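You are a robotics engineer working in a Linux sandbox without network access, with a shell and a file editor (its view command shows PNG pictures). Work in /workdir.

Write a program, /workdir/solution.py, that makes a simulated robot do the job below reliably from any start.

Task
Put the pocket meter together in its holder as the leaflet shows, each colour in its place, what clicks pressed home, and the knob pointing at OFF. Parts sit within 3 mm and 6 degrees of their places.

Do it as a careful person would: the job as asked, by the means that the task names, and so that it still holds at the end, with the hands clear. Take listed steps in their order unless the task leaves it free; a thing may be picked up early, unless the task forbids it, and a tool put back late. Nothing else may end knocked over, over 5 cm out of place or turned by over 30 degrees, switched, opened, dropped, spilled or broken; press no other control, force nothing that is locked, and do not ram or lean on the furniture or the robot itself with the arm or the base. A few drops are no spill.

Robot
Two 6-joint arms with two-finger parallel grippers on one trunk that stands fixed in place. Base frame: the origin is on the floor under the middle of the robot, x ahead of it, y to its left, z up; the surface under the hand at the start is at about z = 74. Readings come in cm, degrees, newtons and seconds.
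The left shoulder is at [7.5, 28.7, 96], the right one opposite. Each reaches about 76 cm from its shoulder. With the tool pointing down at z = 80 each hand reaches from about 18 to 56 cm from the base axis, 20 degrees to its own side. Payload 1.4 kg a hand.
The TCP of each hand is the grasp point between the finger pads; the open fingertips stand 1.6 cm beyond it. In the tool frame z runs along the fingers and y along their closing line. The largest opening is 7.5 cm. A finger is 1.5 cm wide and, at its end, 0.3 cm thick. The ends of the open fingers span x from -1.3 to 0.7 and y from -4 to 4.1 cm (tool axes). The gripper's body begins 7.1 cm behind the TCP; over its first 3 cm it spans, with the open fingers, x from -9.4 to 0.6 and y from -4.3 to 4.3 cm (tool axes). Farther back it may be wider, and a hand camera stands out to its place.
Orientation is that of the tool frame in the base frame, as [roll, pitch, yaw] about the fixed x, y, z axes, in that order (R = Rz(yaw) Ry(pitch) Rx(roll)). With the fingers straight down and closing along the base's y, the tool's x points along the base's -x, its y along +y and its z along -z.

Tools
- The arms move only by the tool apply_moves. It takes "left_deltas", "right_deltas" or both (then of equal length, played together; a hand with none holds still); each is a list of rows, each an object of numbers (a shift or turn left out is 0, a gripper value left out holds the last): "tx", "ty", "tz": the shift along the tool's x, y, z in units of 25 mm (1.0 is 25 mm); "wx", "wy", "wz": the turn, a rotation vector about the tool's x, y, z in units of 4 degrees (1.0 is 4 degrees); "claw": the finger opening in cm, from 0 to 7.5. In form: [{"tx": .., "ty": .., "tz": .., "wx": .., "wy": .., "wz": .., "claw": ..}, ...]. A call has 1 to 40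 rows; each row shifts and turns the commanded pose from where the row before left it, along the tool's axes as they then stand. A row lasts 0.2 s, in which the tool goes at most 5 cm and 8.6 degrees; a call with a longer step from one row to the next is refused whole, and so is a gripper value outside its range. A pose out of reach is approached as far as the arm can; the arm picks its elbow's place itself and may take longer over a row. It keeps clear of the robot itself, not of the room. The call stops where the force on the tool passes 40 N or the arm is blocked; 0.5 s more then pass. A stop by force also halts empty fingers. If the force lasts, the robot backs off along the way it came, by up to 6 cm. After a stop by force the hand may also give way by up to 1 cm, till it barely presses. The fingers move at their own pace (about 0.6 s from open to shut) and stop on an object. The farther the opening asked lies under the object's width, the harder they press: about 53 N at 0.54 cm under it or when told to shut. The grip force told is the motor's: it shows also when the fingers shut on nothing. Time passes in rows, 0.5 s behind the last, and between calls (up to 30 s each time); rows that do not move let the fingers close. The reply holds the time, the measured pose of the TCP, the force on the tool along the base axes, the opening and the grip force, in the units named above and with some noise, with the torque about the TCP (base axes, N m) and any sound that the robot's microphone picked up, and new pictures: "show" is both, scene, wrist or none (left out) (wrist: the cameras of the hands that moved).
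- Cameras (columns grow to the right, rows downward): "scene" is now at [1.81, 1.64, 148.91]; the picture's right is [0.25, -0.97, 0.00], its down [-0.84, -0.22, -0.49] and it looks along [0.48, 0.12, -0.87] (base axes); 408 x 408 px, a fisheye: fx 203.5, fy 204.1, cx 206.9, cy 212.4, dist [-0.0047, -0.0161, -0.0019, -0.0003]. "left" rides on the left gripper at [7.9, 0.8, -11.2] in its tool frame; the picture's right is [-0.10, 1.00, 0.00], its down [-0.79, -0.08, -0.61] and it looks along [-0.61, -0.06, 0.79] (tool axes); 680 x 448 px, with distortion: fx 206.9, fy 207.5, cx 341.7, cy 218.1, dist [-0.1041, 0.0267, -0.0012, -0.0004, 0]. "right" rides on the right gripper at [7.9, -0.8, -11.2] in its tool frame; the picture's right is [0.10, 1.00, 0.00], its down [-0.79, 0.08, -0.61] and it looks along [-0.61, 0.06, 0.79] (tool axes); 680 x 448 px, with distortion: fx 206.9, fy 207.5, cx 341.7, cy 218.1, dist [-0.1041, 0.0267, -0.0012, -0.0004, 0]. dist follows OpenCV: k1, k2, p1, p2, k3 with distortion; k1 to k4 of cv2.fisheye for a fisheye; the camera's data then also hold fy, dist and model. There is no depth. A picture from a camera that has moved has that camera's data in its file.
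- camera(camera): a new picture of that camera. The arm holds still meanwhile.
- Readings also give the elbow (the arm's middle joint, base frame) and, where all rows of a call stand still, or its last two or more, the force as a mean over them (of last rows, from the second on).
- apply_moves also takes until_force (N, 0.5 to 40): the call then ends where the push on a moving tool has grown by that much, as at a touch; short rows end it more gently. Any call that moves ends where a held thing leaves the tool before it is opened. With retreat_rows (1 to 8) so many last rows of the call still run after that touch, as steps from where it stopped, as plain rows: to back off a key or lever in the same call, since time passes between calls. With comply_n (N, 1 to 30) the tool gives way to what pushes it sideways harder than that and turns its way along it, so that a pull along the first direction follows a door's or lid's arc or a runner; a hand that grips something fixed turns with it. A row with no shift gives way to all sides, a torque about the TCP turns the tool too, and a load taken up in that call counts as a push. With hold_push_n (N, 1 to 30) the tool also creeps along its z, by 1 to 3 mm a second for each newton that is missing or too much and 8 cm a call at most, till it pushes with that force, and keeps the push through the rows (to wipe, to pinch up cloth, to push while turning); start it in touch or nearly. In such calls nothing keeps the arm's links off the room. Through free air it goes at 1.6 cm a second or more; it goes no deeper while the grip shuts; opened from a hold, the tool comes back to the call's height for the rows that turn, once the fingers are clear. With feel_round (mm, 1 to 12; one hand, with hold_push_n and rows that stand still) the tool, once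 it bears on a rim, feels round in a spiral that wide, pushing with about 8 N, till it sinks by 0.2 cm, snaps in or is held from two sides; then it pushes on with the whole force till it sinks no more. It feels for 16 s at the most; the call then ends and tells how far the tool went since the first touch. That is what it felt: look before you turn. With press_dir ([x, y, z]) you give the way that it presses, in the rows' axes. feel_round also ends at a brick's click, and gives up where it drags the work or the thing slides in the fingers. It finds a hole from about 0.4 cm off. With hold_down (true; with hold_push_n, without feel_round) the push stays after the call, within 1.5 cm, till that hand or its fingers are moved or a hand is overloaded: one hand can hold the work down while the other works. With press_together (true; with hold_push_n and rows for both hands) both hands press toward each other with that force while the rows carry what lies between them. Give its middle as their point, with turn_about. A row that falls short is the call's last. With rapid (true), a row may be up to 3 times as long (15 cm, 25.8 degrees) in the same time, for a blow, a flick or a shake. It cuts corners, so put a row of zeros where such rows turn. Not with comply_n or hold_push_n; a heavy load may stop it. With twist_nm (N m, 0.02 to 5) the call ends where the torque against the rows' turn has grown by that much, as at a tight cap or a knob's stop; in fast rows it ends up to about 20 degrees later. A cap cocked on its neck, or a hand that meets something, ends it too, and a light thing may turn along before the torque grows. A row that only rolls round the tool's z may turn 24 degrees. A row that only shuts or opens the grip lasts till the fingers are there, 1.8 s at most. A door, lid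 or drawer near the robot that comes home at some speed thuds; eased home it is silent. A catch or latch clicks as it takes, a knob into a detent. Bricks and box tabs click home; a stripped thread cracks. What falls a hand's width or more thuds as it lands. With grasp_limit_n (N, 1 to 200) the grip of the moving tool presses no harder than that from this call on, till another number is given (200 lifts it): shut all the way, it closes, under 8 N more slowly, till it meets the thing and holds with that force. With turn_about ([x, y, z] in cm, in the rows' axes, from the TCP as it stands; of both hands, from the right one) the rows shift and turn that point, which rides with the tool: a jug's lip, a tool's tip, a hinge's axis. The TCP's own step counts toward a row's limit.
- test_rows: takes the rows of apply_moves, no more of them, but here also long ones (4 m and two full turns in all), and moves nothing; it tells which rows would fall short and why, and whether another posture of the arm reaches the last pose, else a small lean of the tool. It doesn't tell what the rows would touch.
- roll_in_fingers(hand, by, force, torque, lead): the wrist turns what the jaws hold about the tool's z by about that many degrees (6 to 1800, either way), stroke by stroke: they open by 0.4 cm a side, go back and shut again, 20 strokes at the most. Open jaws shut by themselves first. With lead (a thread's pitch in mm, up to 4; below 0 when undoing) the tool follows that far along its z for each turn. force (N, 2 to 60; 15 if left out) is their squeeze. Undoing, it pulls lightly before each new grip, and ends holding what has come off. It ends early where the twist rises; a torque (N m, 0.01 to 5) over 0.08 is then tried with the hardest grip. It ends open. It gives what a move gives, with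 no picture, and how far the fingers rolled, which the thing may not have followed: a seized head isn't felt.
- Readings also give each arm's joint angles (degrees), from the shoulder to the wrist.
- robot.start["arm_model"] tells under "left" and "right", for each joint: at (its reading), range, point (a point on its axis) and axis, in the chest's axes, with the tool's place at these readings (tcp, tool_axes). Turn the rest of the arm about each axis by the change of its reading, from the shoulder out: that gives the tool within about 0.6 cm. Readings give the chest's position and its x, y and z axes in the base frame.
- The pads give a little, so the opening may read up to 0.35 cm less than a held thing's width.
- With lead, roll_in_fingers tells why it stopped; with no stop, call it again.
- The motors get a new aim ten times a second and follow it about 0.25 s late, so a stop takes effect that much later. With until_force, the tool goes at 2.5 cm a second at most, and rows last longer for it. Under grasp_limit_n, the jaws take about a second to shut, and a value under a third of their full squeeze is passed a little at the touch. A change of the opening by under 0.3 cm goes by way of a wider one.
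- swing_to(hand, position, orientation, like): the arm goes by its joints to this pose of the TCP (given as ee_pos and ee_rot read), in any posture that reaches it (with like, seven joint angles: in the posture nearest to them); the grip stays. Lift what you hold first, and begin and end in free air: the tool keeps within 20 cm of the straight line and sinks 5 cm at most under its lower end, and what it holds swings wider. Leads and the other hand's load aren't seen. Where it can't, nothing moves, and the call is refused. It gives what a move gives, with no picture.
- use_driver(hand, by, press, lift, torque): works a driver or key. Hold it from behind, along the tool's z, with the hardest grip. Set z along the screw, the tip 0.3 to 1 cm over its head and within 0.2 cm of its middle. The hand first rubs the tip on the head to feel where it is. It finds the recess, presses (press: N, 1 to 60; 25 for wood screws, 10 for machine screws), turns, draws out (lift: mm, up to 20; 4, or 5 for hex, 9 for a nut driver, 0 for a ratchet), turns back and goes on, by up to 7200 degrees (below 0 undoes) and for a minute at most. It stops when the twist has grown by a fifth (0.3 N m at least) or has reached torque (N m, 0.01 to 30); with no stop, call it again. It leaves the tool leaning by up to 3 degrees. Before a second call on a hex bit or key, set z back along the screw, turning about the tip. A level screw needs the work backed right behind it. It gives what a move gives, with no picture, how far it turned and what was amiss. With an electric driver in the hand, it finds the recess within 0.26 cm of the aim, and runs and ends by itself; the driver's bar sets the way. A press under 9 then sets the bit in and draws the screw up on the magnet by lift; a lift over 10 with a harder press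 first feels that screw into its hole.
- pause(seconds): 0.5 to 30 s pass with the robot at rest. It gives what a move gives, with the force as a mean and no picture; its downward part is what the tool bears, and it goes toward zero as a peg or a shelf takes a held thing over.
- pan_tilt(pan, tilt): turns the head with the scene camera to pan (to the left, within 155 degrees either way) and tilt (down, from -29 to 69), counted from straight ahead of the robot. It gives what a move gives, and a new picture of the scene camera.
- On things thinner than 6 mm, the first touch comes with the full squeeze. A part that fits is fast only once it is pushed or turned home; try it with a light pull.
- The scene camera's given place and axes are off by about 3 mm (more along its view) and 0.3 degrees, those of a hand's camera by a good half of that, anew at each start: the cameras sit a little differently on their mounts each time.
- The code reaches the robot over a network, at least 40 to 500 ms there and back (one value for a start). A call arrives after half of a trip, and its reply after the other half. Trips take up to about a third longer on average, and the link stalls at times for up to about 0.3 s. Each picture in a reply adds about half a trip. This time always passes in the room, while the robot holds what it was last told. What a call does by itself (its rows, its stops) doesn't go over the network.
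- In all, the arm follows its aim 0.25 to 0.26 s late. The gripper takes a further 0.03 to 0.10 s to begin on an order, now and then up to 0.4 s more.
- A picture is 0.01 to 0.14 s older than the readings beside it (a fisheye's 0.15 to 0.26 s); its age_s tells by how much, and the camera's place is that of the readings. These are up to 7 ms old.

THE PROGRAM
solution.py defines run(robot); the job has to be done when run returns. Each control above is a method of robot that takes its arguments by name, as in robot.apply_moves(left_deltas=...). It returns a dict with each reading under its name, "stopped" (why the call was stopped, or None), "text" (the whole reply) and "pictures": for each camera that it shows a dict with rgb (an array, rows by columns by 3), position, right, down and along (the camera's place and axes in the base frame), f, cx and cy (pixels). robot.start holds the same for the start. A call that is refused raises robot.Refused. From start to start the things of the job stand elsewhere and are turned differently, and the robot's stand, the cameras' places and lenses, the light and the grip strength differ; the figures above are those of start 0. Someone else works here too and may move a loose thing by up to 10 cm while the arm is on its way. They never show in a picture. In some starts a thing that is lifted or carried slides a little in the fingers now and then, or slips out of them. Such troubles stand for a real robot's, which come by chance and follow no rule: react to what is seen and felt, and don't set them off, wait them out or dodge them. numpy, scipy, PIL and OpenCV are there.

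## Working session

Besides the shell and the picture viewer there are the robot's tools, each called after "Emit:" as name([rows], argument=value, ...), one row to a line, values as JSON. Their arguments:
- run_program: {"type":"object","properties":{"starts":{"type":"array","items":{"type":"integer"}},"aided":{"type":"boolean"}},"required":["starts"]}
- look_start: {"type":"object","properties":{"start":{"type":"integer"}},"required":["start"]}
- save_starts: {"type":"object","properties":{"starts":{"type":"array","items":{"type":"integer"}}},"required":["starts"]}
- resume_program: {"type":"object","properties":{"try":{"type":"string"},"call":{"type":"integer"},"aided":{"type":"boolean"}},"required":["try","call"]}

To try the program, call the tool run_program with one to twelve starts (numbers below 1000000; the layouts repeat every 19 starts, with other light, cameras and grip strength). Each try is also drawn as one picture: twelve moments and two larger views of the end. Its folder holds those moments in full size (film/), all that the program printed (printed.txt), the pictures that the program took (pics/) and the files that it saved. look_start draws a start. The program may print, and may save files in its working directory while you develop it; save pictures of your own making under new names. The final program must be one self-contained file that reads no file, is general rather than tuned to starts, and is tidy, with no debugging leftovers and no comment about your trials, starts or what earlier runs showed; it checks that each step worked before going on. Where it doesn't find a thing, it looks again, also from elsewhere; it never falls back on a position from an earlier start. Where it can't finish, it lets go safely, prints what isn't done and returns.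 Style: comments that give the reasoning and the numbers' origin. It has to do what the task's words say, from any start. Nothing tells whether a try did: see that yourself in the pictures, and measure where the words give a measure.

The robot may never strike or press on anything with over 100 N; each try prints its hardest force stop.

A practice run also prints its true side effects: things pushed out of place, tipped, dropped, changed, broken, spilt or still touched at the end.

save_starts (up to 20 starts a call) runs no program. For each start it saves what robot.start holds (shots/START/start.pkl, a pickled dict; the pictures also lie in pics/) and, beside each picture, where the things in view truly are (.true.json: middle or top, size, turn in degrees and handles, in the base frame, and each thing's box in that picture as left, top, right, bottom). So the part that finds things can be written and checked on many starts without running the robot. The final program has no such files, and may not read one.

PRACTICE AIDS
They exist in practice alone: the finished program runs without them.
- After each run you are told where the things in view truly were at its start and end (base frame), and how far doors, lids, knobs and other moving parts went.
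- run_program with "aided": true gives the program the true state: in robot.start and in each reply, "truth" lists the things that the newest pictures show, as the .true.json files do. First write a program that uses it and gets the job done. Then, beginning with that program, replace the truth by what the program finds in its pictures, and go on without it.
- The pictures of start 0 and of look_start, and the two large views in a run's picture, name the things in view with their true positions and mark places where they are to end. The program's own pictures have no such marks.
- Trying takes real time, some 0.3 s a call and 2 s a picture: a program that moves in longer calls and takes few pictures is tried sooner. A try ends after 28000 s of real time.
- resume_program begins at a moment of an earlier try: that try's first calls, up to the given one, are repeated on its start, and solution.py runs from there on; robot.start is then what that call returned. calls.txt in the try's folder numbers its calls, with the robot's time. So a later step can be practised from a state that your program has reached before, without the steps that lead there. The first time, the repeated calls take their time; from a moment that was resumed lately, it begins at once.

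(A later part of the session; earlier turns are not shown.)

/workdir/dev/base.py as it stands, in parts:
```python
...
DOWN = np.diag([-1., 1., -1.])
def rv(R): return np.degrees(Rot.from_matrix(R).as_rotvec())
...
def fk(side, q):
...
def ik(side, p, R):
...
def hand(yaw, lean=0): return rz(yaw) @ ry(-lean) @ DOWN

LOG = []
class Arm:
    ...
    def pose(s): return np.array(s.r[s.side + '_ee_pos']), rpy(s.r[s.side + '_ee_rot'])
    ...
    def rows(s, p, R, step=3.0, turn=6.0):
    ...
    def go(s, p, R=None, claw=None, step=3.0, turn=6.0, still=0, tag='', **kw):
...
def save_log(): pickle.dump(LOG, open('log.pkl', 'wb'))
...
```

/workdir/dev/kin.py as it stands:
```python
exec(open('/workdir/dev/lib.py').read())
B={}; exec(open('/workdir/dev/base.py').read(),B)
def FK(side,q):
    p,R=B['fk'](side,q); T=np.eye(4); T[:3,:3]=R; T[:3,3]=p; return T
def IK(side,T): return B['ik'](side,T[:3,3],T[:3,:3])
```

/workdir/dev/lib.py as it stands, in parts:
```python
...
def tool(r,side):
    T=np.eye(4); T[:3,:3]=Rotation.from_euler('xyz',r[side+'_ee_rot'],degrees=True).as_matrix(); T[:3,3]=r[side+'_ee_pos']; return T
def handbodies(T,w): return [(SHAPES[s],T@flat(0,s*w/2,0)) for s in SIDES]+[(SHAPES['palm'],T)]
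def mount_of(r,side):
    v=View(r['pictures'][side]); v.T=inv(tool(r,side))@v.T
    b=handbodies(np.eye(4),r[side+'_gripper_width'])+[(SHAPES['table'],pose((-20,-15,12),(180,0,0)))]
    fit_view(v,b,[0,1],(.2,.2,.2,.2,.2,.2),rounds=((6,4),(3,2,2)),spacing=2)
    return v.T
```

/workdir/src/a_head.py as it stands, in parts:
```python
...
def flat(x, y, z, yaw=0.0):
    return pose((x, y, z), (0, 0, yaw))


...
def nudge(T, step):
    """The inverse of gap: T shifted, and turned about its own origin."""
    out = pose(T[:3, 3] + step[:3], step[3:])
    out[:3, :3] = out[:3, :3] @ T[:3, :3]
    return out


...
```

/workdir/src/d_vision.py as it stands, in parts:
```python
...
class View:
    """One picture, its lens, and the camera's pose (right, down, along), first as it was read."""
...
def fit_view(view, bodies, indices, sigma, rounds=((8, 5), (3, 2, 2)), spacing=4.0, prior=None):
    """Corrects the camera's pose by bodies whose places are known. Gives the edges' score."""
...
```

```bash
cd /workdir; cat >> dev/lib.py <<'E'
NAMES={'meter board':'board','display block':'display','switch rotor':'rotor','block battery':'battery','meter front shell':'front shell','range knob':'knob','black socket collar':'black collar','red socket collar':'red collar','parts board':'mat','meter back shell':'holder'}
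def truth_poses(things):
    out={}
    for t in things:
        n=NAMES.get(t['name'],t['name'])
        if n in SHAPES: out[n]=flat(*t['centre'][:2],74 if n in('mat','holder') else t['foot_top_z'][0],t['yaw']+90)
    return out
def start_truth(st):
    out={}
    for c in ('left','right','scene'): out.update(truth_poses(json.load(open(f'/workdir/shots/{st%19}/pics/000_{c}.true.json'))['things']))
    return out
E
cat > /tmp/t6.py <<'E'
exec(open('/workdir/dev/kin.py').read())
L=pickle.load(open('runs/006_start6/log.pkl','rb'))
r0=pickle.load(open('/workdir/shots/6/start.pkl','rb')); M=mount_of(r0,'left'); TH=start_truth(6)
g=None
for e in L:
    r=e['r']
    if 'left' not in r['pictures'] or e['tag']=='claw' or e['side']!='left': continue
    v=View(r['pictures']['left']); Tr=tool(r,'left')
    def bodies(): return [(SHAPES[k],TH[k]) for k in ('holder','mat','board')]+[(SHAPES['table'],flat(40,0,74))]+handbodies(v.T@inv(M),7.5)
    if g is None:
        best=[]
        for a in (-3,3):
          for b in (-3,3):
            for c in (-3,3):
                v.T=nudge(Tr,np.array([0,0,0,a,b,c]))@M
                s=fit_view(v,bodies(),[0,1,2],(1,1,1,3,3,3),rounds=((16,12),(8,5),(3,2)),spacing=6); best.append((s,v.T))
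        g=gap(max(best,key=lambda t:t[0])[1]@inv(M),Tr)
    v.T=nudge(Tr,g)@M
    s=fit_view(v,bodies(),[0,1,2],(1,1,1,3,3,3),rounds=((5,3),(2,1.5)),spacing=3)
    g=gap(v.T@inv(M),Tr); qr=IK('left',Tr)
    if e['tag']=='' : q0=qr; g0=g; d0=IK('left',nudge(Tr,g-np.r_[g0[:3],0,0,0]))-qr
    print(round(s,2),r['pictures']['left'].get('age_s'),(qr-q0).round(2),g.round(2),(IK('left',nudge(Tr,g-np.r_[g0[:3],0,0,0]))-qr-d0).round(2))
E
python /tmp/t6.py
```

```text
0.78 0.016 [0. 0. 0. 0. 0. 0.] [-0.03  0.5  -0.01  0.69  0.85  0.86] [0. 0. 0. 0. 0. 0.]
0.78 0.04 [ 0.21  0.36  0.06 -0.17  0.59  0.23] [ 0.    0.53 -0.    0.68  0.8   0.88] [-0.05  0.   -0.03 -0.01 -0.   -0.03]
0.78 0.04 [ 0.37  0.74  0.14 -0.24  0.96  0.8 ] [ 0.    0.51 -0.01  0.73  0.84  0.96] [-0.02  0.08 -0.14  0.09  0.03  0.08]
0.78 0.033 [ 0.64  1.48 -0.03  0.57  1.56  1.56] [ 0.    0.54 -0.01  0.72  0.89  0.95] [-0.09  0.1  -0.15  0.13 -0.04  0.01]
0.77 0.016 [ 0.92  2.48 -0.81  1.27  2.08  2.01] [ 0.02  0.53 -0.01  0.71  0.87  0.88] [-0.09  0.12 -0.2   0.13 -0.07 -0.04]
0.77 0.029 [ 0.92  2.52 -1.1   1.39  2.03  2.  ] [-0.01  0.52 -0.01  0.83  0.85  0.88] [-0.01  0.12 -0.19  0.17  0.06  0.02]
0.78 0.032 [ 0.81  2.5  -1.12  1.38  1.93  1.88] [-0.04  0.47 -0.03  0.92  0.87  0.89] [ 0.1   0.17 -0.22  0.22  0.15  0.13]
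0.77 0.026 [ 0.73  2.5  -1.13  0.81  1.87  1.87] [-0.06  0.44 -0.05  0.94  0.8   0.83] [ 0.18  0.13 -0.12  0.11  0.22  0.14]
0.77 0.019 [ 0.6   2.35 -0.07 -0.05  1.31  1.34] [-0.08  0.35 -0.08  0.95  0.95  0.75] [ 0.28  0.3  -0.33  0.27  0.17  0.16]
0.76 0.029 [ 0.52  2.13  0.43 -0.64  0.87  1.14] [-0.11  0.32 -0.11  0.98  0.96  0.73] [ 0.34  0.31 -0.28  0.23  0.2   0.2 ]
0.78 0.046 [ 0.1   1.31  1.4  -1.58  0.09  0.28] [-0.13  0.31 -0.15  0.97  1.04  0.73] [ 0.36  0.35 -0.24  0.2   0.18  0.21]
0.78 0.026 [ 0.01  0.62  1.92 -2.1  -0.25 -0.25] [-0.11  0.34 -0.13  0.95  1.07  0.74] [ 0.3   0.35 -0.29  0.26  0.16  0.17]
0.76 0.039 [-0.6  -0.24  2.77 -3.   -1.14 -0.71] [-0.11  0.33 -0.16  0.99  1.14  0.71] [ 0.34  0.43 -0.35  0.3   0.19  0.15]
0.77 0.032 [-0.21 -0.    2.22 -1.99 -0.25 -0.19] [-0.01  0.5  -0.03  0.71  0.89  0.87] [-0.02  0.07 -0.07  0.05  0.   -0.  ]
0.79 0.026 [ 0.19  0.38  1.42 -1.07  0.65  0.53] [ 0.01  0.51 -0.    0.73  0.88  0.94] [-0.04  0.11 -0.2   0.15  0.01  0.04]
0.78 0.039 [ 0.23  0.91  0.92 -0.61  0.77  0.61] [ 0.01  0.52 -0.03  0.78  0.85  0.93] [-0.03  0.1  -0.12  0.08  0.07  0.04]
0.78 0.022 [ 0.39  0.91  0.96 -0.7   0.93  0.76] [ 0.02  0.53 -0.02  0.75  0.92  0.9 ] [-0.07  0.16 -0.24  0.17 -0.01 -0.02]
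0.77 0.036 [0.54 1.65 0.17 0.27 1.48 1.28] [ 0.01  0.49 -0.01  0.71  0.91  0.95] [-0.03  0.16 -0.25  0.19 -0.04  0.07]
```

```bash
cd /workdir; cat > dev/e5.py <<'E'
def jmove(A, q, n, still=0, tag=''):
    q0 = ik(A.side, A.p, A.R); rows = []
    for k in range(1, n + 1):
        p, Rm = fk(A.side, q0 + (q - q0) * k / n)
        rows += A.rows(p, Rm, 4.9, 8.5); A.p, A.R = p, Rm
    rows += [dict(tx=0.)] * still
    A.r = A.robot.apply_moves(**{A.side + '_deltas': rows})
    qm = ik(A.side, *A.pose())
    LOG.append(dict(side=A.side, tag=tag, n=len(rows) - still, still=still, cmd=q, q=qm, t=A.r['t'], F=A.r[A.side + '_contact_force'], M=A.r[A.side + '_wrist_torque']))
    return qm
def run(robot):
    rng = np.random.default_rng(0)
    L, R = Arm(robot, 'left'), Arm(robot, 'right')
    L.go([25, 35, 100], DOWN); R.go([25, -35, 100], DOWN)
    d = np.array([.45, 1.3, 1.2, 1.1, .8, .8])
    for A, p, Rm in ((L, [36, 14, 88], hand(0, 10)), (L, [50, 12, 88], hand(-10, 20)), (R, [42, -6, 88], hand(20, 15))):
        A.go(p, Rm); q0 = ik(A.side, A.p, A.R); qm = ik(A.side, *A.pose())
        for i in range(50):
            goal = q0 + rng.uniform(-1, 1, 6) * rng.choice([.6, 1.5, 3])
            qm = jmove(A, goal + d * np.sign(goal - qm), int(rng.choice([1, 2, 4])), tag='rand')
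            if i % 5 == 0: qm = jmove(A, LOG[-1]['cmd'], 1, tag='creep')
        for n in (1, 2, 4):
            for i in range(4):
                top = ik(A.side, np.array(p) + [0, 0, 3], Rm) + np.array([-1.5, 0, 0, 0, -2, -2])
                jmove(A, top, 2, tag='up'); jmove(A, ik(A.side, np.array(p) + [0.05 * i, 0.05 * i, -1.], Rm), n, tag='hop')
        A.go([25, 35 if A is L else -35, 100], DOWN)
    save_log()
E
cat dev/base.py dev/e5.py > solution.py
```

```text
(no output)
```

Emit:
run_program(starts=[3,6])

```text
start 3: the program ran to its end; ended at 355 s after 260 calls; force stops 0; side effects: none; picture: runs/007_start3/film.png
truly, at the start (base frame, cm): meter board middle [41.2, 27.0, 77.1], turned -104.0 degrees; display block middle [51.7, -11.2, 75.5], turned 10.0 degrees; switch rotor middle [51.0, -6.8, 75.5], turned 7.0 degrees; block battery middle [43.1, -0.4, 75.6], turned 59.0 degrees; white fuse middle [33.9, -1.8, 75.9], turned -88.0 degrees; orange fuse middle [33.8, 2.2, 75.9], turned -88.0 degrees; white button middle [33.6, -10.4, 75.5], turned -88.0 degrees; black button middle [33.5, -6.2, 75.5], turned -88.0 degrees; meter front shell middle [43.3, 35.4, 75.7], turned -104.0 degrees; range knob middle [44.4, -9.0, 76.0], turned -88.0 degrees; black socket collar middle [36.8, -10.5, 75.3], turned -164.0 degrees; red socket collar middle [51.9, 3.5, 75.3], turned 53.0 degrees; parts board middle [42.2, -3.5, 75.0], turned -88.0 degrees; meter back shell middle [38.5, 13.0, 75.8], turned -90.0 degrees; folded grey t-shirt middle [36.9, -33.7, 76.9], turned -89.0 degrees; folded grey t-shirt middle [37.6, -33.4, 74.9], turned -91.0 degrees
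truly, at the end (base frame, cm): meter board middle [41.2, 27.0, 77.1], turned -104.0 degrees; display block middle [51.7, -11.2, 75.5], turned 10.0 degrees; switch rotor middle [51.0, -6.8, 75.5], turned 7.0 degrees; block battery middle [43.1, -0.4, 75.6], turned 59.0 degrees; white fuse middle [33.9, -1.8, 75.9], turned -88.0 degrees; orange fuse middle [33.8, 2.2, 75.9], turned -88.0 degrees; white button middle [33.6, -10.4, 75.5], turned -88.0 degrees; black button middle [33.5, -6.2, 75.5], turned -88.0 degrees; meter front shell middle [43.3, 35.4, 75.7], turned -104.0 degrees; range knob middle [44.4, -9.0, 76.0], turned -88.0 degrees; black socket collar middle [36.8, -10.5, 75.3], turned -164.0 degrees; red socket collar middle [51.9, 3.5, 75.3], turned 53.0 degrees; folded grey t-shirt middle [36.9, -33.7, 76.9], turned -89.0 degrees; folded grey t-shirt middle [37.6, -33.4, 74.9], turned -91.0 degrees; parts board middle [42.3, 31.4, 74.9], turned -104.0 degrees; remote control middle [24.5, -55.5, 74.8], turned -88.0 degrees

start 6: the program ran to its end; ended at 319 s after 260 calls; force stops 0; side effects: none; picture: runs/007_start6/film.png
truly, at the start (base frame, cm): meter board middle [37.5, 27.3, 77.1], turned -102.0 degrees; display block middle [50.2, -7.5, 75.5], turned -82.0 degrees; switch rotor middle [37.7, -10.5, 75.5], turned 128.0 degrees; block battery middle [49.0, 1.7, 75.6], turned -82.0 degrees; white fuse middle [33.1, -3.2, 75.9], turned -82.0 degrees; orange fuse middle [32.6, 0.7, 75.9], turned -82.0 degrees; white button middle [42.3, -4.4, 75.5], turned -91.0 degrees; black button middle [45.5, -2.1, 75.5], turned -164.0 degrees; meter front shell middle [39.3, 35.8, 75.7], turned -102.0 degrees; range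 knob middle [44.2, -9.3, 76.0], turned -82.0 degrees; black socket collar middle [38.5, 3.5, 75.3], turned -33.0 degrees; red socket collar middle [38.1, -5.0, 75.3], turned -82.0 degrees; parts board middle [38.5, 31.7, 74.9], turned -102.0 degrees; meter back shell middle [38.5, 13.0, 75.8], turned -90.0 degrees; parts board middle [41.5, -4.1, 75.0], turned -82.0 degrees; folded grey t-shirt middle [36.9, -33.7, 76.9], turned -89.0 degrees
truly, at the end (base frame, cm): meter board middle [37.5, 27.3, 77.1], turned -102.0 degrees; display block middle [50.2, -7.5, 75.5], turned -82.0 degrees; switch rotor middle [37.7, -10.5, 75.5], turned 128.0 degrees; block battery middle [49.0, 1.7, 75.6], turned -82.0 degrees; white fuse middle [33.1, -3.2, 75.9], turned -82.0 degrees; orange fuse middle [32.6, 0.7, 75.9], turned -82.0 degrees; white button middle [42.3, -4.4, 75.5], turned -91.0 degrees; black button middle [45.5, -2.1, 75.5], turned -164.0 degrees; meter front shell middle [39.3, 35.8, 75.7], turned -102.0 degrees; range knob middle [44.2, -9.3, 76.0], turned -82.0 degrees; black socket collar middle [38.5, 3.5, 75.3], turned -33.0 degrees; red socket collar middle [38.1, -5.0, 75.3], turned -82.0 degrees; folded grey t-shirt middle [36.9, -33.7, 76.9], turned -89.0 degrees; folded grey t-shirt middle [37.6, -33.4, 74.9], turned -91.0 degrees; parts board middle [38.5, 31.7, 74.9], turned -102.0 degrees; remote control middle [24.5, -55.5, 74.8], turned -88.0 degrees
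```

```bash
ls /workdir/runs
```

```text
002_start7
003_start7
004_start3
005_start7
006_start6
007_start3
007_start6
```

```bash
cd /workdir; ls -l --time-style=full-iso runs/007_start3 runs/007_start6 | head -30; cat > /tmp/t7.py <<'E'
import pickle, numpy as np
import matplotlib
E
python /tmp/t7.py; cat > /tmp/t7.py <<'E'
import pickle, numpy as np, cv2
np.set_printoptions(suppress=True, linewidth=200, precision=2)
W=np.full((3*260*2,6*260,3),255,np.uint8)
for si,st in enumerate((3,6)):
    L=[e for e in pickle.load(open(f'runs/007_start{st}/log.pkl','rb')) if 'cmd' in e]
    for b in range(3):
        E=L[b*84:(b+1)*84]
        for i in range(1,len(E)):
            e,p=E[i],E[i-1]
            if e['tag']!='rand': continue
            for j in range(6):
                x=e['cmd'][j]-p['q'][j]; y=e['cmd'][j]-e['q'][j]
                cv2.circle(W,(int(j*260+130+x*22),int((si*3+b)*260+130-y*60)),2,{1:(255,0,0),2:(0,160,0),4:(0,0,255)}[e['n']],-1)
        cr=np.array([E[i]['q']-E[i-1]['q'] for i in range(len(E)) if E[i]['tag']=='creep']); print(st,b,'creep',np.abs(cr).mean(0),np.abs(cr).max(0))
        H=np.array([e['cmd']-e['q'] for e in E if e['tag']=='hop'])
        for k in range(3): print('  hop',H[4*k:4*k+4].mean(0),H[4*k:4*k+4].std(0))
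for k in range(6):
    W[k*260+130]=180; W[:,k*260+130]=180; W[k*260]=0; W[:,k*260]=0; W[k*260+70]=230; W[k*260+190]=230
cv2.imwrite('/tmp/a.png',W)
E
python /tmp/t7.py
```

```text
runs/007_start3:
total 1156
-rw-r--r-- 1 agent agent    6054 1970-01-01 00:00:00.000000000 +0000 calls.txt
drwxr-xr-x 2 agent agent    4096 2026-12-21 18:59:19.017019653 +0000 film
-rw-r--r-- 1 agent agent 1073273 1970-01-01 00:00:00.000000000 +0000 film.png
-rw-r--r-- 1 agent agent   79002 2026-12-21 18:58:59.668630370 +0000 log.pkl
drwxr-xr-x 2 agent agent    4096 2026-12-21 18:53:05.684688950 +0000 pics
-rw-r--r-- 1 agent agent       0 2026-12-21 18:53:05.431628516 +0000 printed.txt
-rw-r--r-- 1 agent agent    6284 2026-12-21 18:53:04.125562867 +0000 solution.py

runs/007_start6:
total 1100
-rw-r--r-- 1 agent agent    6046 1970-01-01 00:00:00.000000000 +0000 calls.txt
drwxr-xr-x 2 agent agent    4096 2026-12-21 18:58:44.845018475 +0000 film
-rw-r--r-- 1 agent agent 1017916 1970-01-01 00:00:00.000000000 +0000 film.png
-rw-r--r-- 1 agent agent   78997 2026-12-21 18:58:26.233017834 +0000 log.pkl
drwxr-xr-x 2 agent agent    4096 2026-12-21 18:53:05.684597969 +0000 pics
-rw-r--r-- 1 agent agent       0 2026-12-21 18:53:05.459838515 +0000 printed.txt
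-rw-r--r-- 1 agent agent    6284 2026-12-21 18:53:04.172097073 +0000 solution.py
3 0 creep [0.06 0.1  0.15 0.47 0.29 0.19] [0.18 0.38 0.32 1.32 0.63 0.6 ]
  hop [ 0.36  1.12  0.5  -2.17  0.83  0.58] [0.08 0.06 0.34 0.27 0.09 0.06]
  hop [ 0.38  0.97  1.02 -1.95  0.8   0.67] [0.03 0.12 0.28 0.26 0.1  0.04]
  hop [ 0.4   1.17  0.82 -1.49  0.91  0.68] [0.09 0.05 0.2  0.26 0.11 0.1 ]
3 1 creep [0.03 0.12 0.11 0.24 0.09 0.26] [0.1  0.41 0.48 0.52 0.2  0.47]
  hop [ 0.42  0.09  0.87 -2.27  0.74  0.68] [0.08 0.11 0.6  0.5  0.17 0.09]
  hop [ 0.46  0.1   1.06 -2.19  0.75  0.67] [0.04 0.08 0.73 0.44 0.07 0.03]
  hop [ 0.53  0.15  1.41 -1.82  0.88  0.72] [0.07 0.08 0.43 0.24 0.04 0.11]
3 2 creep [0.02 0.15 0.11 0.33 0.24 0.3 ] [0.06 0.33 0.29 0.7  0.53 0.84]
  hop [ 0.89  0.59  0.95 -2.61  1.01  1.11] [0.06 0.14 0.43 0.25 0.07 0.09]
  hop [ 0.76  0.62  1.18 -2.12  0.97  1.01] [0.15 0.19 0.08 0.13 0.07 0.13]
  hop [ 0.66  0.63  1.08 -1.56  0.95  0.88] [0.1  0.21 0.23 0.14 0.06 0.08]
6 0 creep [0.06 0.06 0.12 0.38 0.25 0.16] [0.26 0.17 0.36 0.84 0.55 0.39]
  hop [ 0.33  1.47  0.32 -1.61  0.88  0.68] [0.07 0.1  0.05 0.35 0.07 0.05]
  hop [ 0.31  1.31  0.51 -1.43  0.81  0.58] [0.18 0.21 0.25 0.36 0.1  0.18]
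  hop [ 0.54  1.05  0.97 -1.29  0.79  0.95] [0.1  0.09 0.16 0.11 0.16 0.09]
6 1 creep [0.03 0.14 0.1  0.24 0.11 0.12] [0.09 0.41 0.3  0.52 0.2  0.33]
  hop [ 0.66  0.7   0.62 -2.45  0.85  0.95] [0.16 0.09 1.18 0.39 0.04 0.17]
  hop [ 0.56  0.58  1.08 -1.98  0.81  0.83] [0.08 0.05 0.29 0.21 0.06 0.07]
  hop [ 0.52  0.6   0.43 -1.21  0.76  0.78] [0.03 0.11 0.24 0.32 0.13 0.05]
6 2 creep [0.02 0.11 0.19 0.32 0.18 0.26] [0.1  0.31 0.34 0.85 0.63 0.62]
  hop [ 0.59  0.56  0.94 -2.11  0.94  0.85] [0.11 0.18 0.65 0.45 0.06 0.06]
  hop [ 0.43  0.56  0.93 -1.55  0.87  0.89] [0.03 0.18 0.54 0.33 0.06 0.04]
  hop [ 0.58  0.58  1.03 -1.11  0.96  0.95] [0.06 0.2  0.35 0.09 0.04 0.04]Traceback (most recent call last):
  File "/tmp/t7.py", line 2, in <module>
    import matplotlib
ModuleNotFoundError: No module named 'matplotlib'
```

View /tmp/a.png

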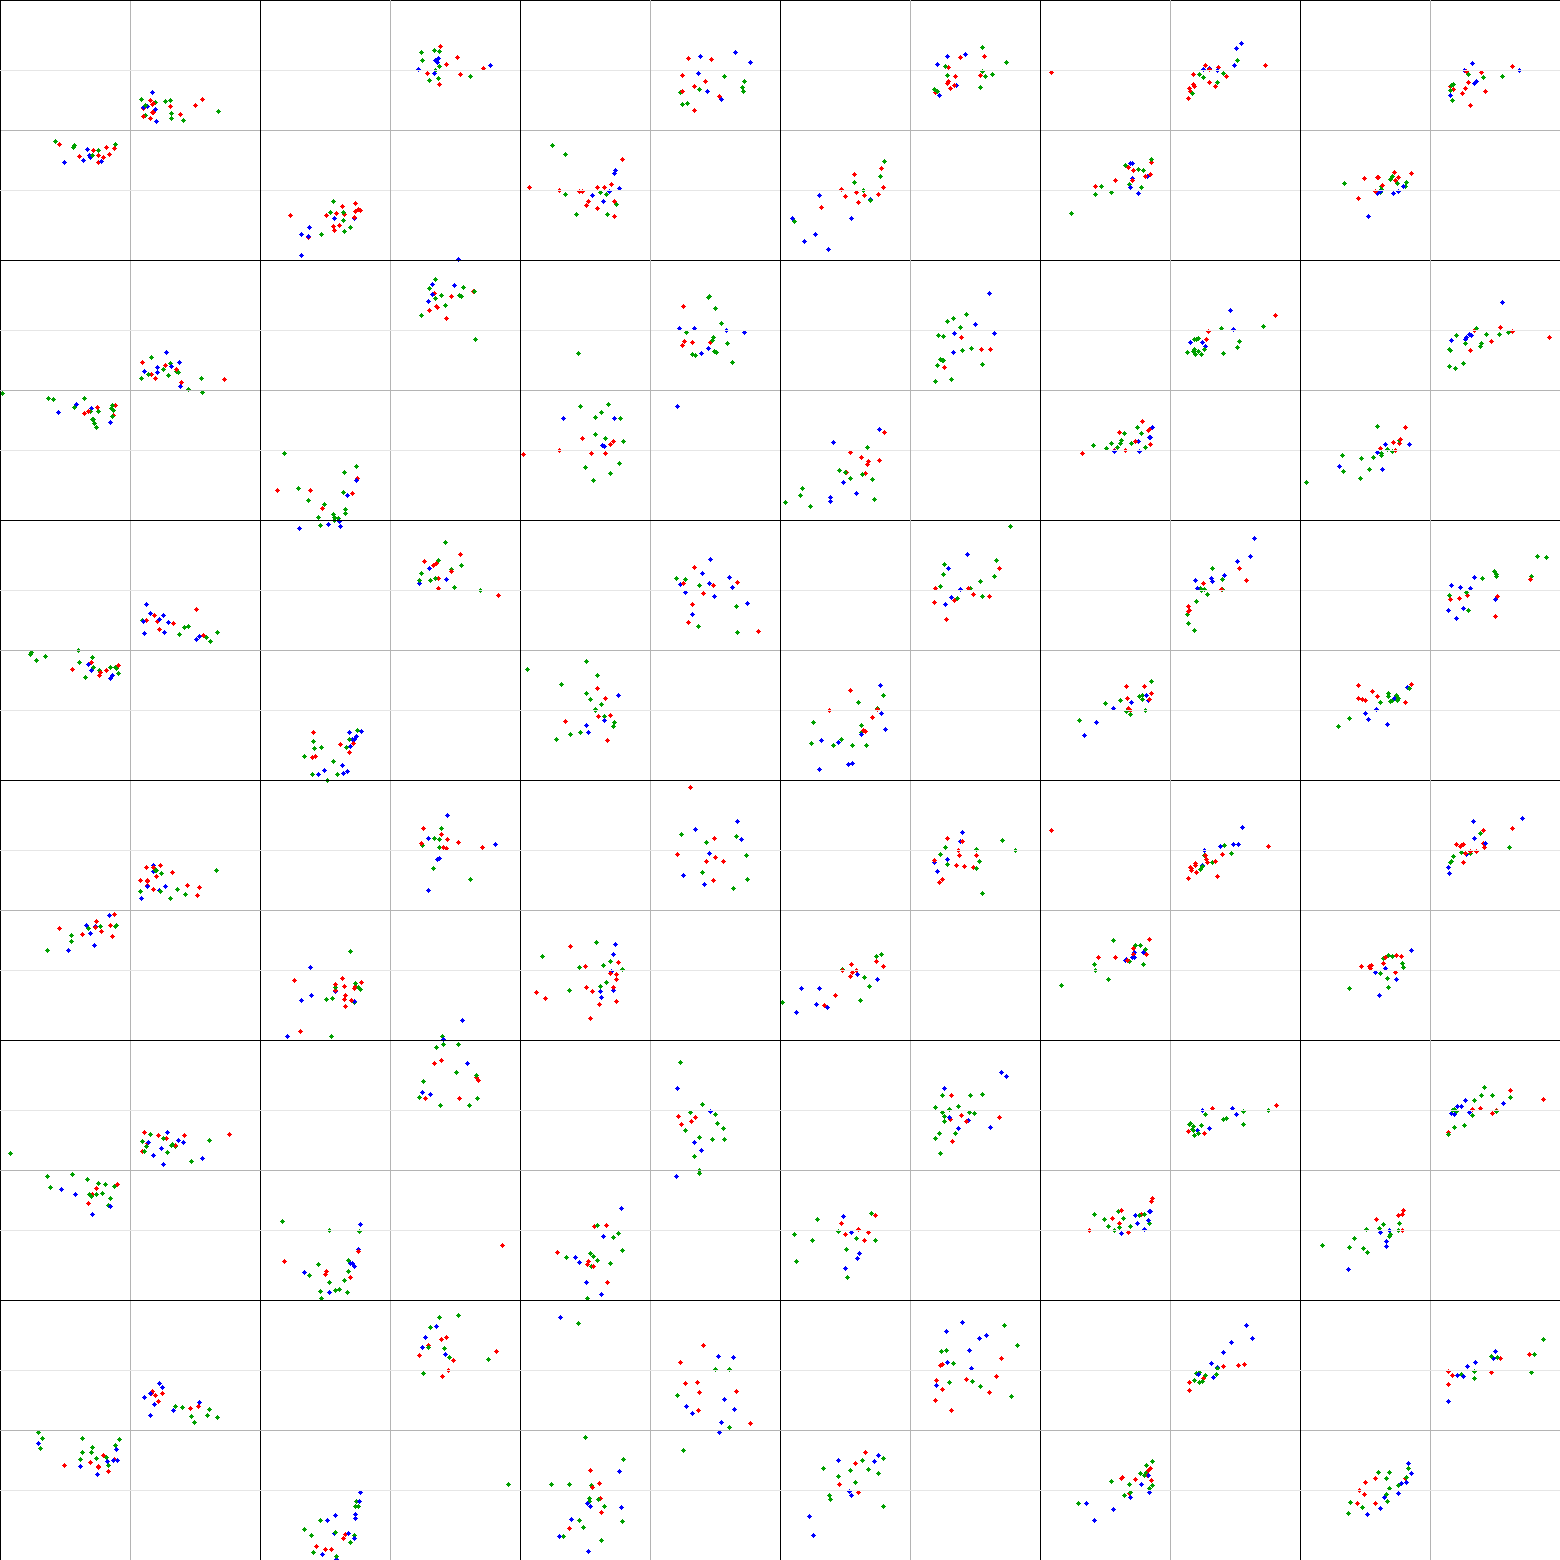

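```bash
cd /workdir; head -52 runs/006_start6/printed.txt | sed -E 's/\] \[[^]]*\] \[/] F[/'; cat > /tmp/t8.py <<'E'
exec(open('/workdir/dev/kin.py').read())
for st in (3,6):
    L=[e for e in pickle.load(open(f'runs/007_start{st}/log.pkl','rb')) if 'cmd' in e]
    for i,e in enumerate(L[:84]):
        if e['tag']=='hop': print(e['n'],(L[i-1]['cmd']-L[i-1]['q']).round(2),(e['q']-L[i-1]['q']).round(2),(e['cmd']-e['q']).round(2),gap(FK(e['side'],e['q']),FK(e['side'],e['cmd']))[:3].round(2))
E
python /tmp/t8.py
```

```text
0.25 [-0.28 -0.96 -0.76  0.68 -0.64 -0.64] F[0.2, 1.0, 1.5] [-0.03, 0.05, -0.04]
0.5 [-0.28 -0.8  -0.66  0.63 -0.4  -0.63] F[0.2, 1.0, 1.2] [-0.02, 0.03, -0.01]
0.75 [-0.09 -0.67 -0.68  0.65 -0.1  -0.44] F[-0.8, 1.8, 1.6] [0.01, 0.02, -0.03]
1.0 [-0.14 -0.26 -0.66  0.65 -0.11 -0.06] F[-1.9, 1.3, 0.4] [-0.03, -0.02, -0.06]
1.25 [ 0.06 -0.29 -0.6   0.57  0.28  0.14] F[-1.7, 2.6, 0.7] [-0.07, 0.01, -0.04]
1.5 [ 0.06 -0.29 -0.6   0.57  0.28  0.14] F[-1.8, 0.5, 0.0] [-0.02, -0.01, -0.07]
1.75 [ 0.24  0.45 -0.77  1.3   0.48  0.31] F[-3.6, 3.0, -0.3] [-0.06, -0.02, -0.04]
2.0 [ 0.32  0.48 -0.82  1.49  0.82  0.79] F[-3.6, 2.7, 0.7] [-0.07, -0.01, -0.06]
2.25 [ 0.33  0.45 -0.77  1.39  0.88  0.9 ] F[-3.1, 1.3, -0.5] [-0.02, 0.01, -0.07]
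2.5 [ 0.47  1.25 -1.38  2.06  1.05  1.09] F[-4.6, 2.6, -0.4] [0.01, -0.03, -0.03]
2.75 [ 0.58  1.36 -1.45  2.08  1.17  1.31] F[-4.1, 2.8, -0.4] [-0.07, -0.02, -0.04]
3.0 [ 0.62  1.45 -1.55  2.09  1.39  1.35] F[-4.2, 3.1, -0.3] [-0.04, 0.0, -0.06]
2.75 [ 0.62  1.48 -1.6   2.11  1.4   1.35] F[-3.6, 1.9, 0.3] [-0.06, -0.03, -0.05]
2.5 [ 0.61  1.48 -1.78  2.15  1.35  1.33] F[-4.3, 2.4, 1.1] [-0.09, 0.04, -0.06]
2.25 [ 0.61  1.49 -1.84  2.21  1.35  1.34] F[-1.4, 1.1, -0.4] [0.01, 0.02, -0.04]
2.0 [ 0.62  1.49 -1.84  2.2   1.34  1.24] F[-2.2, 1.1, 0.2] [0.0, -0.01, -0.03]
1.75 [ 0.61  1.5  -1.88  2.24  1.35  1.33] F[0.2, 0.4, 0.1] [-0.01, 0.04, -0.04]
1.5 [ 0.5   1.47 -1.86  2.19  1.24  1.22] F[0.9, -0.4, 0.1] [0.03, 0.03, -0.04]
1.25 [ 0.5   1.47 -1.86  2.19  1.24  1.22] F[1.0, 0.1, 0.4] [0.02, 0.01, 0.01]
1.0 [ 0.46  1.39 -1.75  1.5   1.24  1.23] F[2.5, -1.5, 0.3] [0.03, 0.0, 0.03]
0.75 [ 0.43  1.46 -1.87  1.63  1.19  1.21] F[1.8, -0.8, -0.3] [0.02, -0.04, 0.02]
0.5 [ 0.32  1.4  -1.67  1.51  0.96  1.2 ] F[3.0, -1.0, 0.2] [0.03, 0.02, 0.03]
0.25 [ 0.31  1.39 -1.6   1.54  0.92  1.19] F[3.1, -2.5, 0.3] [0.03, 0.01, 0.01]
0.0 [ 0.29  1.32 -0.81  0.77  0.63  0.68] F[3.0, -1.4, 0.0] [0.03, 0.0, 0.03]
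-0.25 [ 0.3   1.33 -0.84  0.74  0.54  0.68] F[2.9, -2.3, -0.3] [0.06, 0.0, 0.06]
-0.5 [ 0.21  1.29 -0.53  0.31  0.16  0.58] F[4.1, -2.5, -0.9] [0.06, -0.02, 0.04]
-0.75 [ 0.21  1.09 -0.31  0.18  0.19  0.47] F[3.8, -1.7, -0.6] [0.05, 0.03, 0.03]
-1.0 [ 0.07  0.65  0.21 -0.27 -0.16  0.01] F[3.6, -2.6, -0.5] [0.01, 0.0, 0.03]
-1.25 [ 0.06  0.51  0.37 -0.43 -0.23 -0.11] F[3.9, -3.0, -1.0] [0.06, 0.03, 0.03]
-1.5 [-0.21  0.28  0.66 -0.76 -0.59 -0.39] F[5.0, -3.0, 0.0] [0.01, 0.02, 0.06]
-1.75 [-0.29  0.1   0.95 -1.19 -0.8  -0.49] F[2.8, -2.8, -0.8] [0.07, 0.03, 0.06]
-2.0 [-0.31 -0.13  0.96 -1.21 -0.88 -0.92] F[3.2, -2.6, -1.3] [0.06, 0.06, 0.04]
-2.25 [-0.29 -0.41  1.18 -1.28 -0.93 -0.91] F[3.6, -3.0, -0.3] [0.06, 0.02, 0.02]
-2.5 [-0.5  -0.85  1.81 -1.86 -1.33 -1.04] F[3.8, -2.9, -1.2] [0.02, 0.02, 0.04]
-2.75 [-0.55 -0.86  1.81 -1.85 -1.34 -1.09] F[2.9, -1.4, -0.3] [0.04, 0.03, 0.03]
-3.0 [-0.91 -1.27  2.03 -2.18 -1.82 -1.37] F[3.6, -2.7, -0.8] [0.01, 0.02, 0.05]
-2 [-0.8  -1.21  2.02 -2.19 -1.73 -1.37] F[0.1, -0.5, -0.2] [0.01, 0.01, 0.06]
-1 [-0.59 -1.15  1.94 -2.05 -1.45 -1.35] F[-1.4, 0.9, -0.2] [-0.01, -0.04, -0.01]
0 [-0.52 -1.03  1.47 -1.17 -0.93 -0.85] F[-4.1, 2.6, 1.2] [-0.03, -0.01, -0.07]
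0.5 [-0.16 -0.71  0.82 -0.43 -0.23 -0.28] F[-4.4, 2.5, -0.9] [-0.01, -0.02, -0.08]
0.6 [-0.12 -0.69  0.71 -0.25 -0.03 -0.14] F[-3.0, 2.6, 0.0] [-0.04, -0.01, -0.04]
0.7 [-0.12 -0.66  0.68 -0.26 -0.03 -0.13] F[-3.1, 1.6, 1.3] [-0.02, -0.03, -0.05]
0.8 [-0.14 -0.15  0.26  0.07 -0.1  -0.12] F[-4.4, 2.2, -0.5] [-0.05, -0.03, -0.05]
0.9 [-0.09 -0.15  0.22  0.15 -0.   -0.08] F[-4.2, 2.7, 0.8] [-0.03, 0.0, -0.03]
1.0 [-0.07 -0.12  0.17  0.21  0.09 -0.05] F[-3.6, 2.6, -1.0] [-0.03, -0.04, -0.07]
1.1 [-0.01 -0.15  0.19  0.17  0.23  0.01] F[-3.8, 2.7, -0.2] [-0.06, -0.02, -0.05]
1.2 [ 0.05 -0.11  0.18  0.15  0.24  0.06] F[-3.8, 3.6, 0.0] [-0.05, -0.01, -0.06]
1.2 [ 0.09 -0.12  0.22  0.12  0.25  0.1 ] F[-4.3, 2.0, -0.1] [-0.05, -0.02, -0.06]
1.2 [ 0.09 -0.11  0.17  0.16  0.25  0.11] F[-3.8, 2.1, 0.3] [-0.02, -0.06, -0.04]
1.5 [ 0.07  0.34 -0.49  0.85  0.34  0.02] F[-3.8, 2.5, -0.1] [-0.04, -0.03, -0.06]
2 [ 0.24  0.62 -0.57  1.09  0.79  0.62] F[-3.9, 3.0, 0.5] [-0.06, -0.03, -0.04]
3 [ 0.71  2.04 -2.23  2.32  1.44  1.35] F[-3.8, 2.4, -0.4] [-0.07, 0.02, -0.07]
1 [-0.45 -1.44 -0.97  1.63 -1.08 -0.92] [ 0.76  0.1   5.03 -5.01  0.25  0.46] [ 0.29  1.1   0.   -2.    0.68  0.62] [-0.62  0.33  0.63]
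1 [-0.6  -0.94 -1.57  2.08 -0.82 -1.05] [ 0.37  0.69  3.46 -4.01  0.3   0.18] [ 0.42  1.04  0.93 -2.55  0.86  0.66] [-0.35  0.22  0.98]
1 [-0.34 -1.29 -0.92  1.61 -0.71 -0.9 ] [ 0.48  0.3   4.29 -5.19  0.36  0.33] [ 0.47  1.14  0.68 -1.83  0.89  0.56] [-0.18  0.15  0.93]
1 [-0.49 -1.2  -1.21  1.62 -0.87 -1.07] [ 0.41  0.36  4.24 -4.73  0.19  0.1 ] [ 0.27  1.21  0.39 -2.28  0.88  0.51] [-0.55  0.2   0.85]
2 [-0.3  -1.3  -1.17  1.88 -0.68 -0.66] [ 0.8   0.25  4.08 -5.01  0.67  0.64] [ 0.4   1.09  0.76 -1.76  0.65  0.7 ] [-0.1   0.16  0.93]
2 [-0.38 -1.34 -0.92  1.8  -0.87 -0.73] [ 0.61  0.24  4.29 -4.82  0.34  0.48] [ 0.4   1.1   0.73 -2.02  0.78  0.68] [-0.23  0.18  0.93]
2 [-0.56 -1.23 -1.02  1.6  -0.81 -0.92] [ 0.35  0.62  3.64 -5.36  0.26  0.26] [ 0.38  0.87  1.24 -1.67  0.9   0.6 ] [ 0.11 -0.05  1.01]
2 [-0.39 -1.32 -0.95  1.64 -0.77 -0.65] [ 0.45  0.61  3.52 -4.66  0.31  0.31] [ 0.34  0.83  1.36 -2.33  0.87  0.72] [-0.09  0.04  1.04]
4 [-0.44 -1.45 -0.82  1.5  -0.84 -0.82] [ 0.59  0.1   4.3  -5.68  0.37  0.39] [ 0.47  1.09  0.88 -1.47  0.8   0.8 ] [0.07 0.08 0.98]
4 [-0.62 -1.34 -1.04  1.01 -0.9  -0.93] [ 0.43  0.16  4.39 -6.31  0.26  0.3 ] [ 0.34  1.18  0.53 -1.32  0.82  0.66] [-0.08  0.05  0.89]
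4 [-0.43 -1.19 -1.08  1.58 -0.67 -0.9 ] [ 0.34  0.31  3.72 -5.13  0.24  0.16] [ 0.51  1.23  1.09 -1.92  1.06  0.73] [0.   0.05 1.15]
4 [-0.53 -1.3  -0.94  1.56 -0.89 -0.9 ] [ 0.36  0.28  4.12 -5.81  0.08  0.26] [ 0.28  1.18  0.77 -1.25  0.98  0.52] [ 0.03 -0.11  0.99]
1 [-0.82 -0.9  -1.28  0.85 -1.08 -1.22] [ 0.31  0.14  4.39 -6.54  0.01  0.06] [ 0.38  1.59  0.34 -1.26  0.92  0.71] [-0.11  0.06  1.04]
1 [-0.74 -0.94 -1.31  1.64 -0.97 -1.1 ] [ 0.39  0.42  4.4  -4.81  0.25  0.19] [ 0.26  1.32  0.25 -2.19  0.77  0.6 ] [-0.56  0.25  0.85]
1 [-0.51 -1.13 -0.9   1.52 -0.75 -0.86] [ 0.35  0.12  4.69 -5.7   0.25  0.19] [ 0.42  1.48  0.3  -1.42  0.97  0.73] [-0.2   0.12  0.96]
1 [-0.59 -1.06 -1.2   1.7  -0.85 -0.95] [ 0.32  0.23  4.25 -5.38  0.23  0.06] [ 0.26  1.48  0.38 -1.55  0.87  0.67] [-0.24  0.06  0.99]
2 [-0.51 -1.23 -1.54  2.   -0.83 -0.79] [ 0.45  0.25  3.54 -4.66  0.28  0.39] [ 0.53  1.16  0.93 -1.99  0.89  0.82] [-0.09  0.17  1.04]
2 [-0.64 -0.84 -1.51  1.6  -0.78 -1.01] [ 0.63  0.56  4.15 -6.02  0.3   0.52] [ 0.12  1.29  0.29 -1.02  0.9   0.36] [-0.15 -0.11  0.85]
2 [-0.79 -1.19 -0.98  1.56 -0.75 -1.16] [ 0.33  0.37  4.44 -5.61  0.43  0.17] [ 0.15  1.16  0.47 -1.47  0.79  0.46] [-0.22 -0.01  0.85]
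2 [-0.5  -0.93 -1.34  1.04 -0.85 -0.9 ] [ 0.24  0.17  4.14 -6.33  0.45  0.09] [ 0.44  1.66  0.36 -1.26  0.65  0.68] [-0.04  0.15  1.08]
4 [-0.31 -0.91 -1.15  1.5  -0.83 -0.77] [ 0.6   0.57  4.16 -5.97  0.22  0.3 ] [ 0.59  1.16  0.7  -1.18  0.95  0.93] [0.11 0.1  0.95]
4 [-0.2  -1.31 -0.93  1.51 -0.71 -0.57] [ 0.55  0.27  3.98 -5.8   0.47  0.23] [ 0.64  1.11  1.05 -1.32  0.8   1.09] [0.26 0.12 1.06]
4 [-0.34 -1.11 -0.88  1.35 -0.77 -0.71] [ 0.42  0.65  3.9  -5.84  0.32  0.13] [ 0.52  0.96  1.12 -1.44  0.87  0.95] [0.19 0.04 1.01]
4 [-0.31 -1.33 -1.3   1.77 -0.76 -0.6 ] [ 0.48  0.46  3.5  -5.65  0.65  0.25] [ 0.38  0.98  1.04 -1.2   0.54  0.83] [0.25 0.02 0.98]
```

```bash
cd /workdir; cat > dev/e6.py <<'E'
import os
def jpath(A, qs, still=0, tag=''):
    rows = []
    for q in qs:
        p, Rm = fk(A.side, q)
        rows += A.rows(p, Rm, 4.9, 8.5); A.p, A.R = p, Rm
    rows += [dict(tx=0.)] * still
    A.r = A.robot.apply_moves(**{A.side + '_deltas': rows})
    return show(A, tag)
def show(A, tag):
    p, R = A.pose(); qm = ik(A.side, p, R)
    print(tag, A.r['t'], 'cmd', A.p.round(2), 'p', p.round(2), 'e', (p - A.p).round(2), rv(R @ A.R.T).round(1), 'lag', (ik(A.side, A.p, A.R) - qm).round(2), 'F', A.r[A.side + '_contact_force'], A.r['stopped'] or '')
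    return qm
def run(robot):
    st = int(os.getcwd().split('start')[-1]) if 'start' in os.getcwd() else -1
    print(os.getcwd())
    rng = np.random.default_rng(0)
    L, R = Arm(robot, 'left'), Arm(robot, 'right'); A = L
    p0, R0 = np.array([38, 14, 88.]), hand(0, 10)
    A.go(p0 + [0, 0, 4], R0); A.go(p0, R0, still=2); q0 = ik(A.side, p0, R0)
    if st in (3, 22):
        for d in ([[1, 0, 0], [-1, 0, 0]] if st == 3 else [[0, 1, 0], [0, -1, 0], [0, 0, -1]]):
            for i in range(40 if st == 3 else 25):
                A.go(A.p + 0.05 * np.array(d), still=1); show(A, 'micro')
    if st == 41:
        for n, still in ((3, 4), (8, 3)):
            for i in range(14):
                top = ik(A.side, p0 + [0, 0, 3], R0) + np.array([-1.5, 0, 0, 0, -2, -2]); end = ik(A.side, p0 + [0.03 * i, 0.03 * i, -1.], R0)
                jpath(A, [top, top] + [top + (end - top) * k / n for k in range(1, n + 1)], still, f'hop{n}')
    if st == 60:
        d = np.array([.5, 1.3, 1.2, 1.3, .9, .9]) * [1, 1, -1, 1, 1, 1]
        for amps in ((2, 1.7, 1.45, 1.25, 1.1, 1, .9, .7), (2.5, 2, 1.6, 1.3, 1.0, .7)):
            for i in range(10):
                q = ik(A.side, p0 + rng.uniform(-.5, .5, 3), R0)
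                jpath(A, [q + d * a * (-1) ** k for k, a in enumerate(amps) for _ in range(1 if len(amps) == 8 else 2)] + [q], 1, f'dither{len(amps)}')
    if st == 79:
        r = robot.test_rows(left_deltas=[dict(tx=1.0)]); print(r)
        A.go([28, 16, 82], R0, claw=0); A.go([28, 16, 78], R0, still=2); show(A, 'above')
        def raw(rows, tag, **kw):
            A.r = robot.apply_moves(left_deltas=rows, **kw); show(A, tag); print('   ', A.r['text'].split('\n')[0][:300], [k for k in A.r if k not in robot.start])
        def down(d): t = A.R.T @ [0, 0, -d / 2.5]; return dict(tx=t[0], ty=t[1], tz=t[2])
        raw([down(.3)] * 20, 'until5', until_force=5); raw([dict(tx=0)] * 3, 'still')
        for i in range(3): raw([down(.5)] * 2 + [dict(tx=0)] * 2, 'push1')
        raw([down(-1.5)] * 4 + [dict(tx=0)] * 2, 'up6'); raw([down(1)] * 2 + [dict(tx=0)] * 2, 'down2')
        pd = list(map(float, A.R.T @ [0, 0, -1]))
        raw([dict(tx=0)] * 15, 'hold10', hold_push_n=10); raw([dict(tx=0)] * 3, 'still'); raw([down(-1.5)] * 2 + [dict(tx=0)] * 2, 'up3')
        raw([dict(tx=0)] * 15, 'hold20', hold_push_n=20); print(A.r['text']); raw([dict(tx=0)] * 3, 'still')
        raw([dict(tx=0)] * 5, 'feel', hold_push_n=10, feel_round=3, press_dir=pd); print(A.r['text']); raw([dict(tx=0)] * 3, 'still')
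        raw([down(-1.5)] * 4 + [dict(tx=0)] * 2, 'up6')
E
cat dev/base.py dev/e6.py > solution.py
```

```text
(no output)
```

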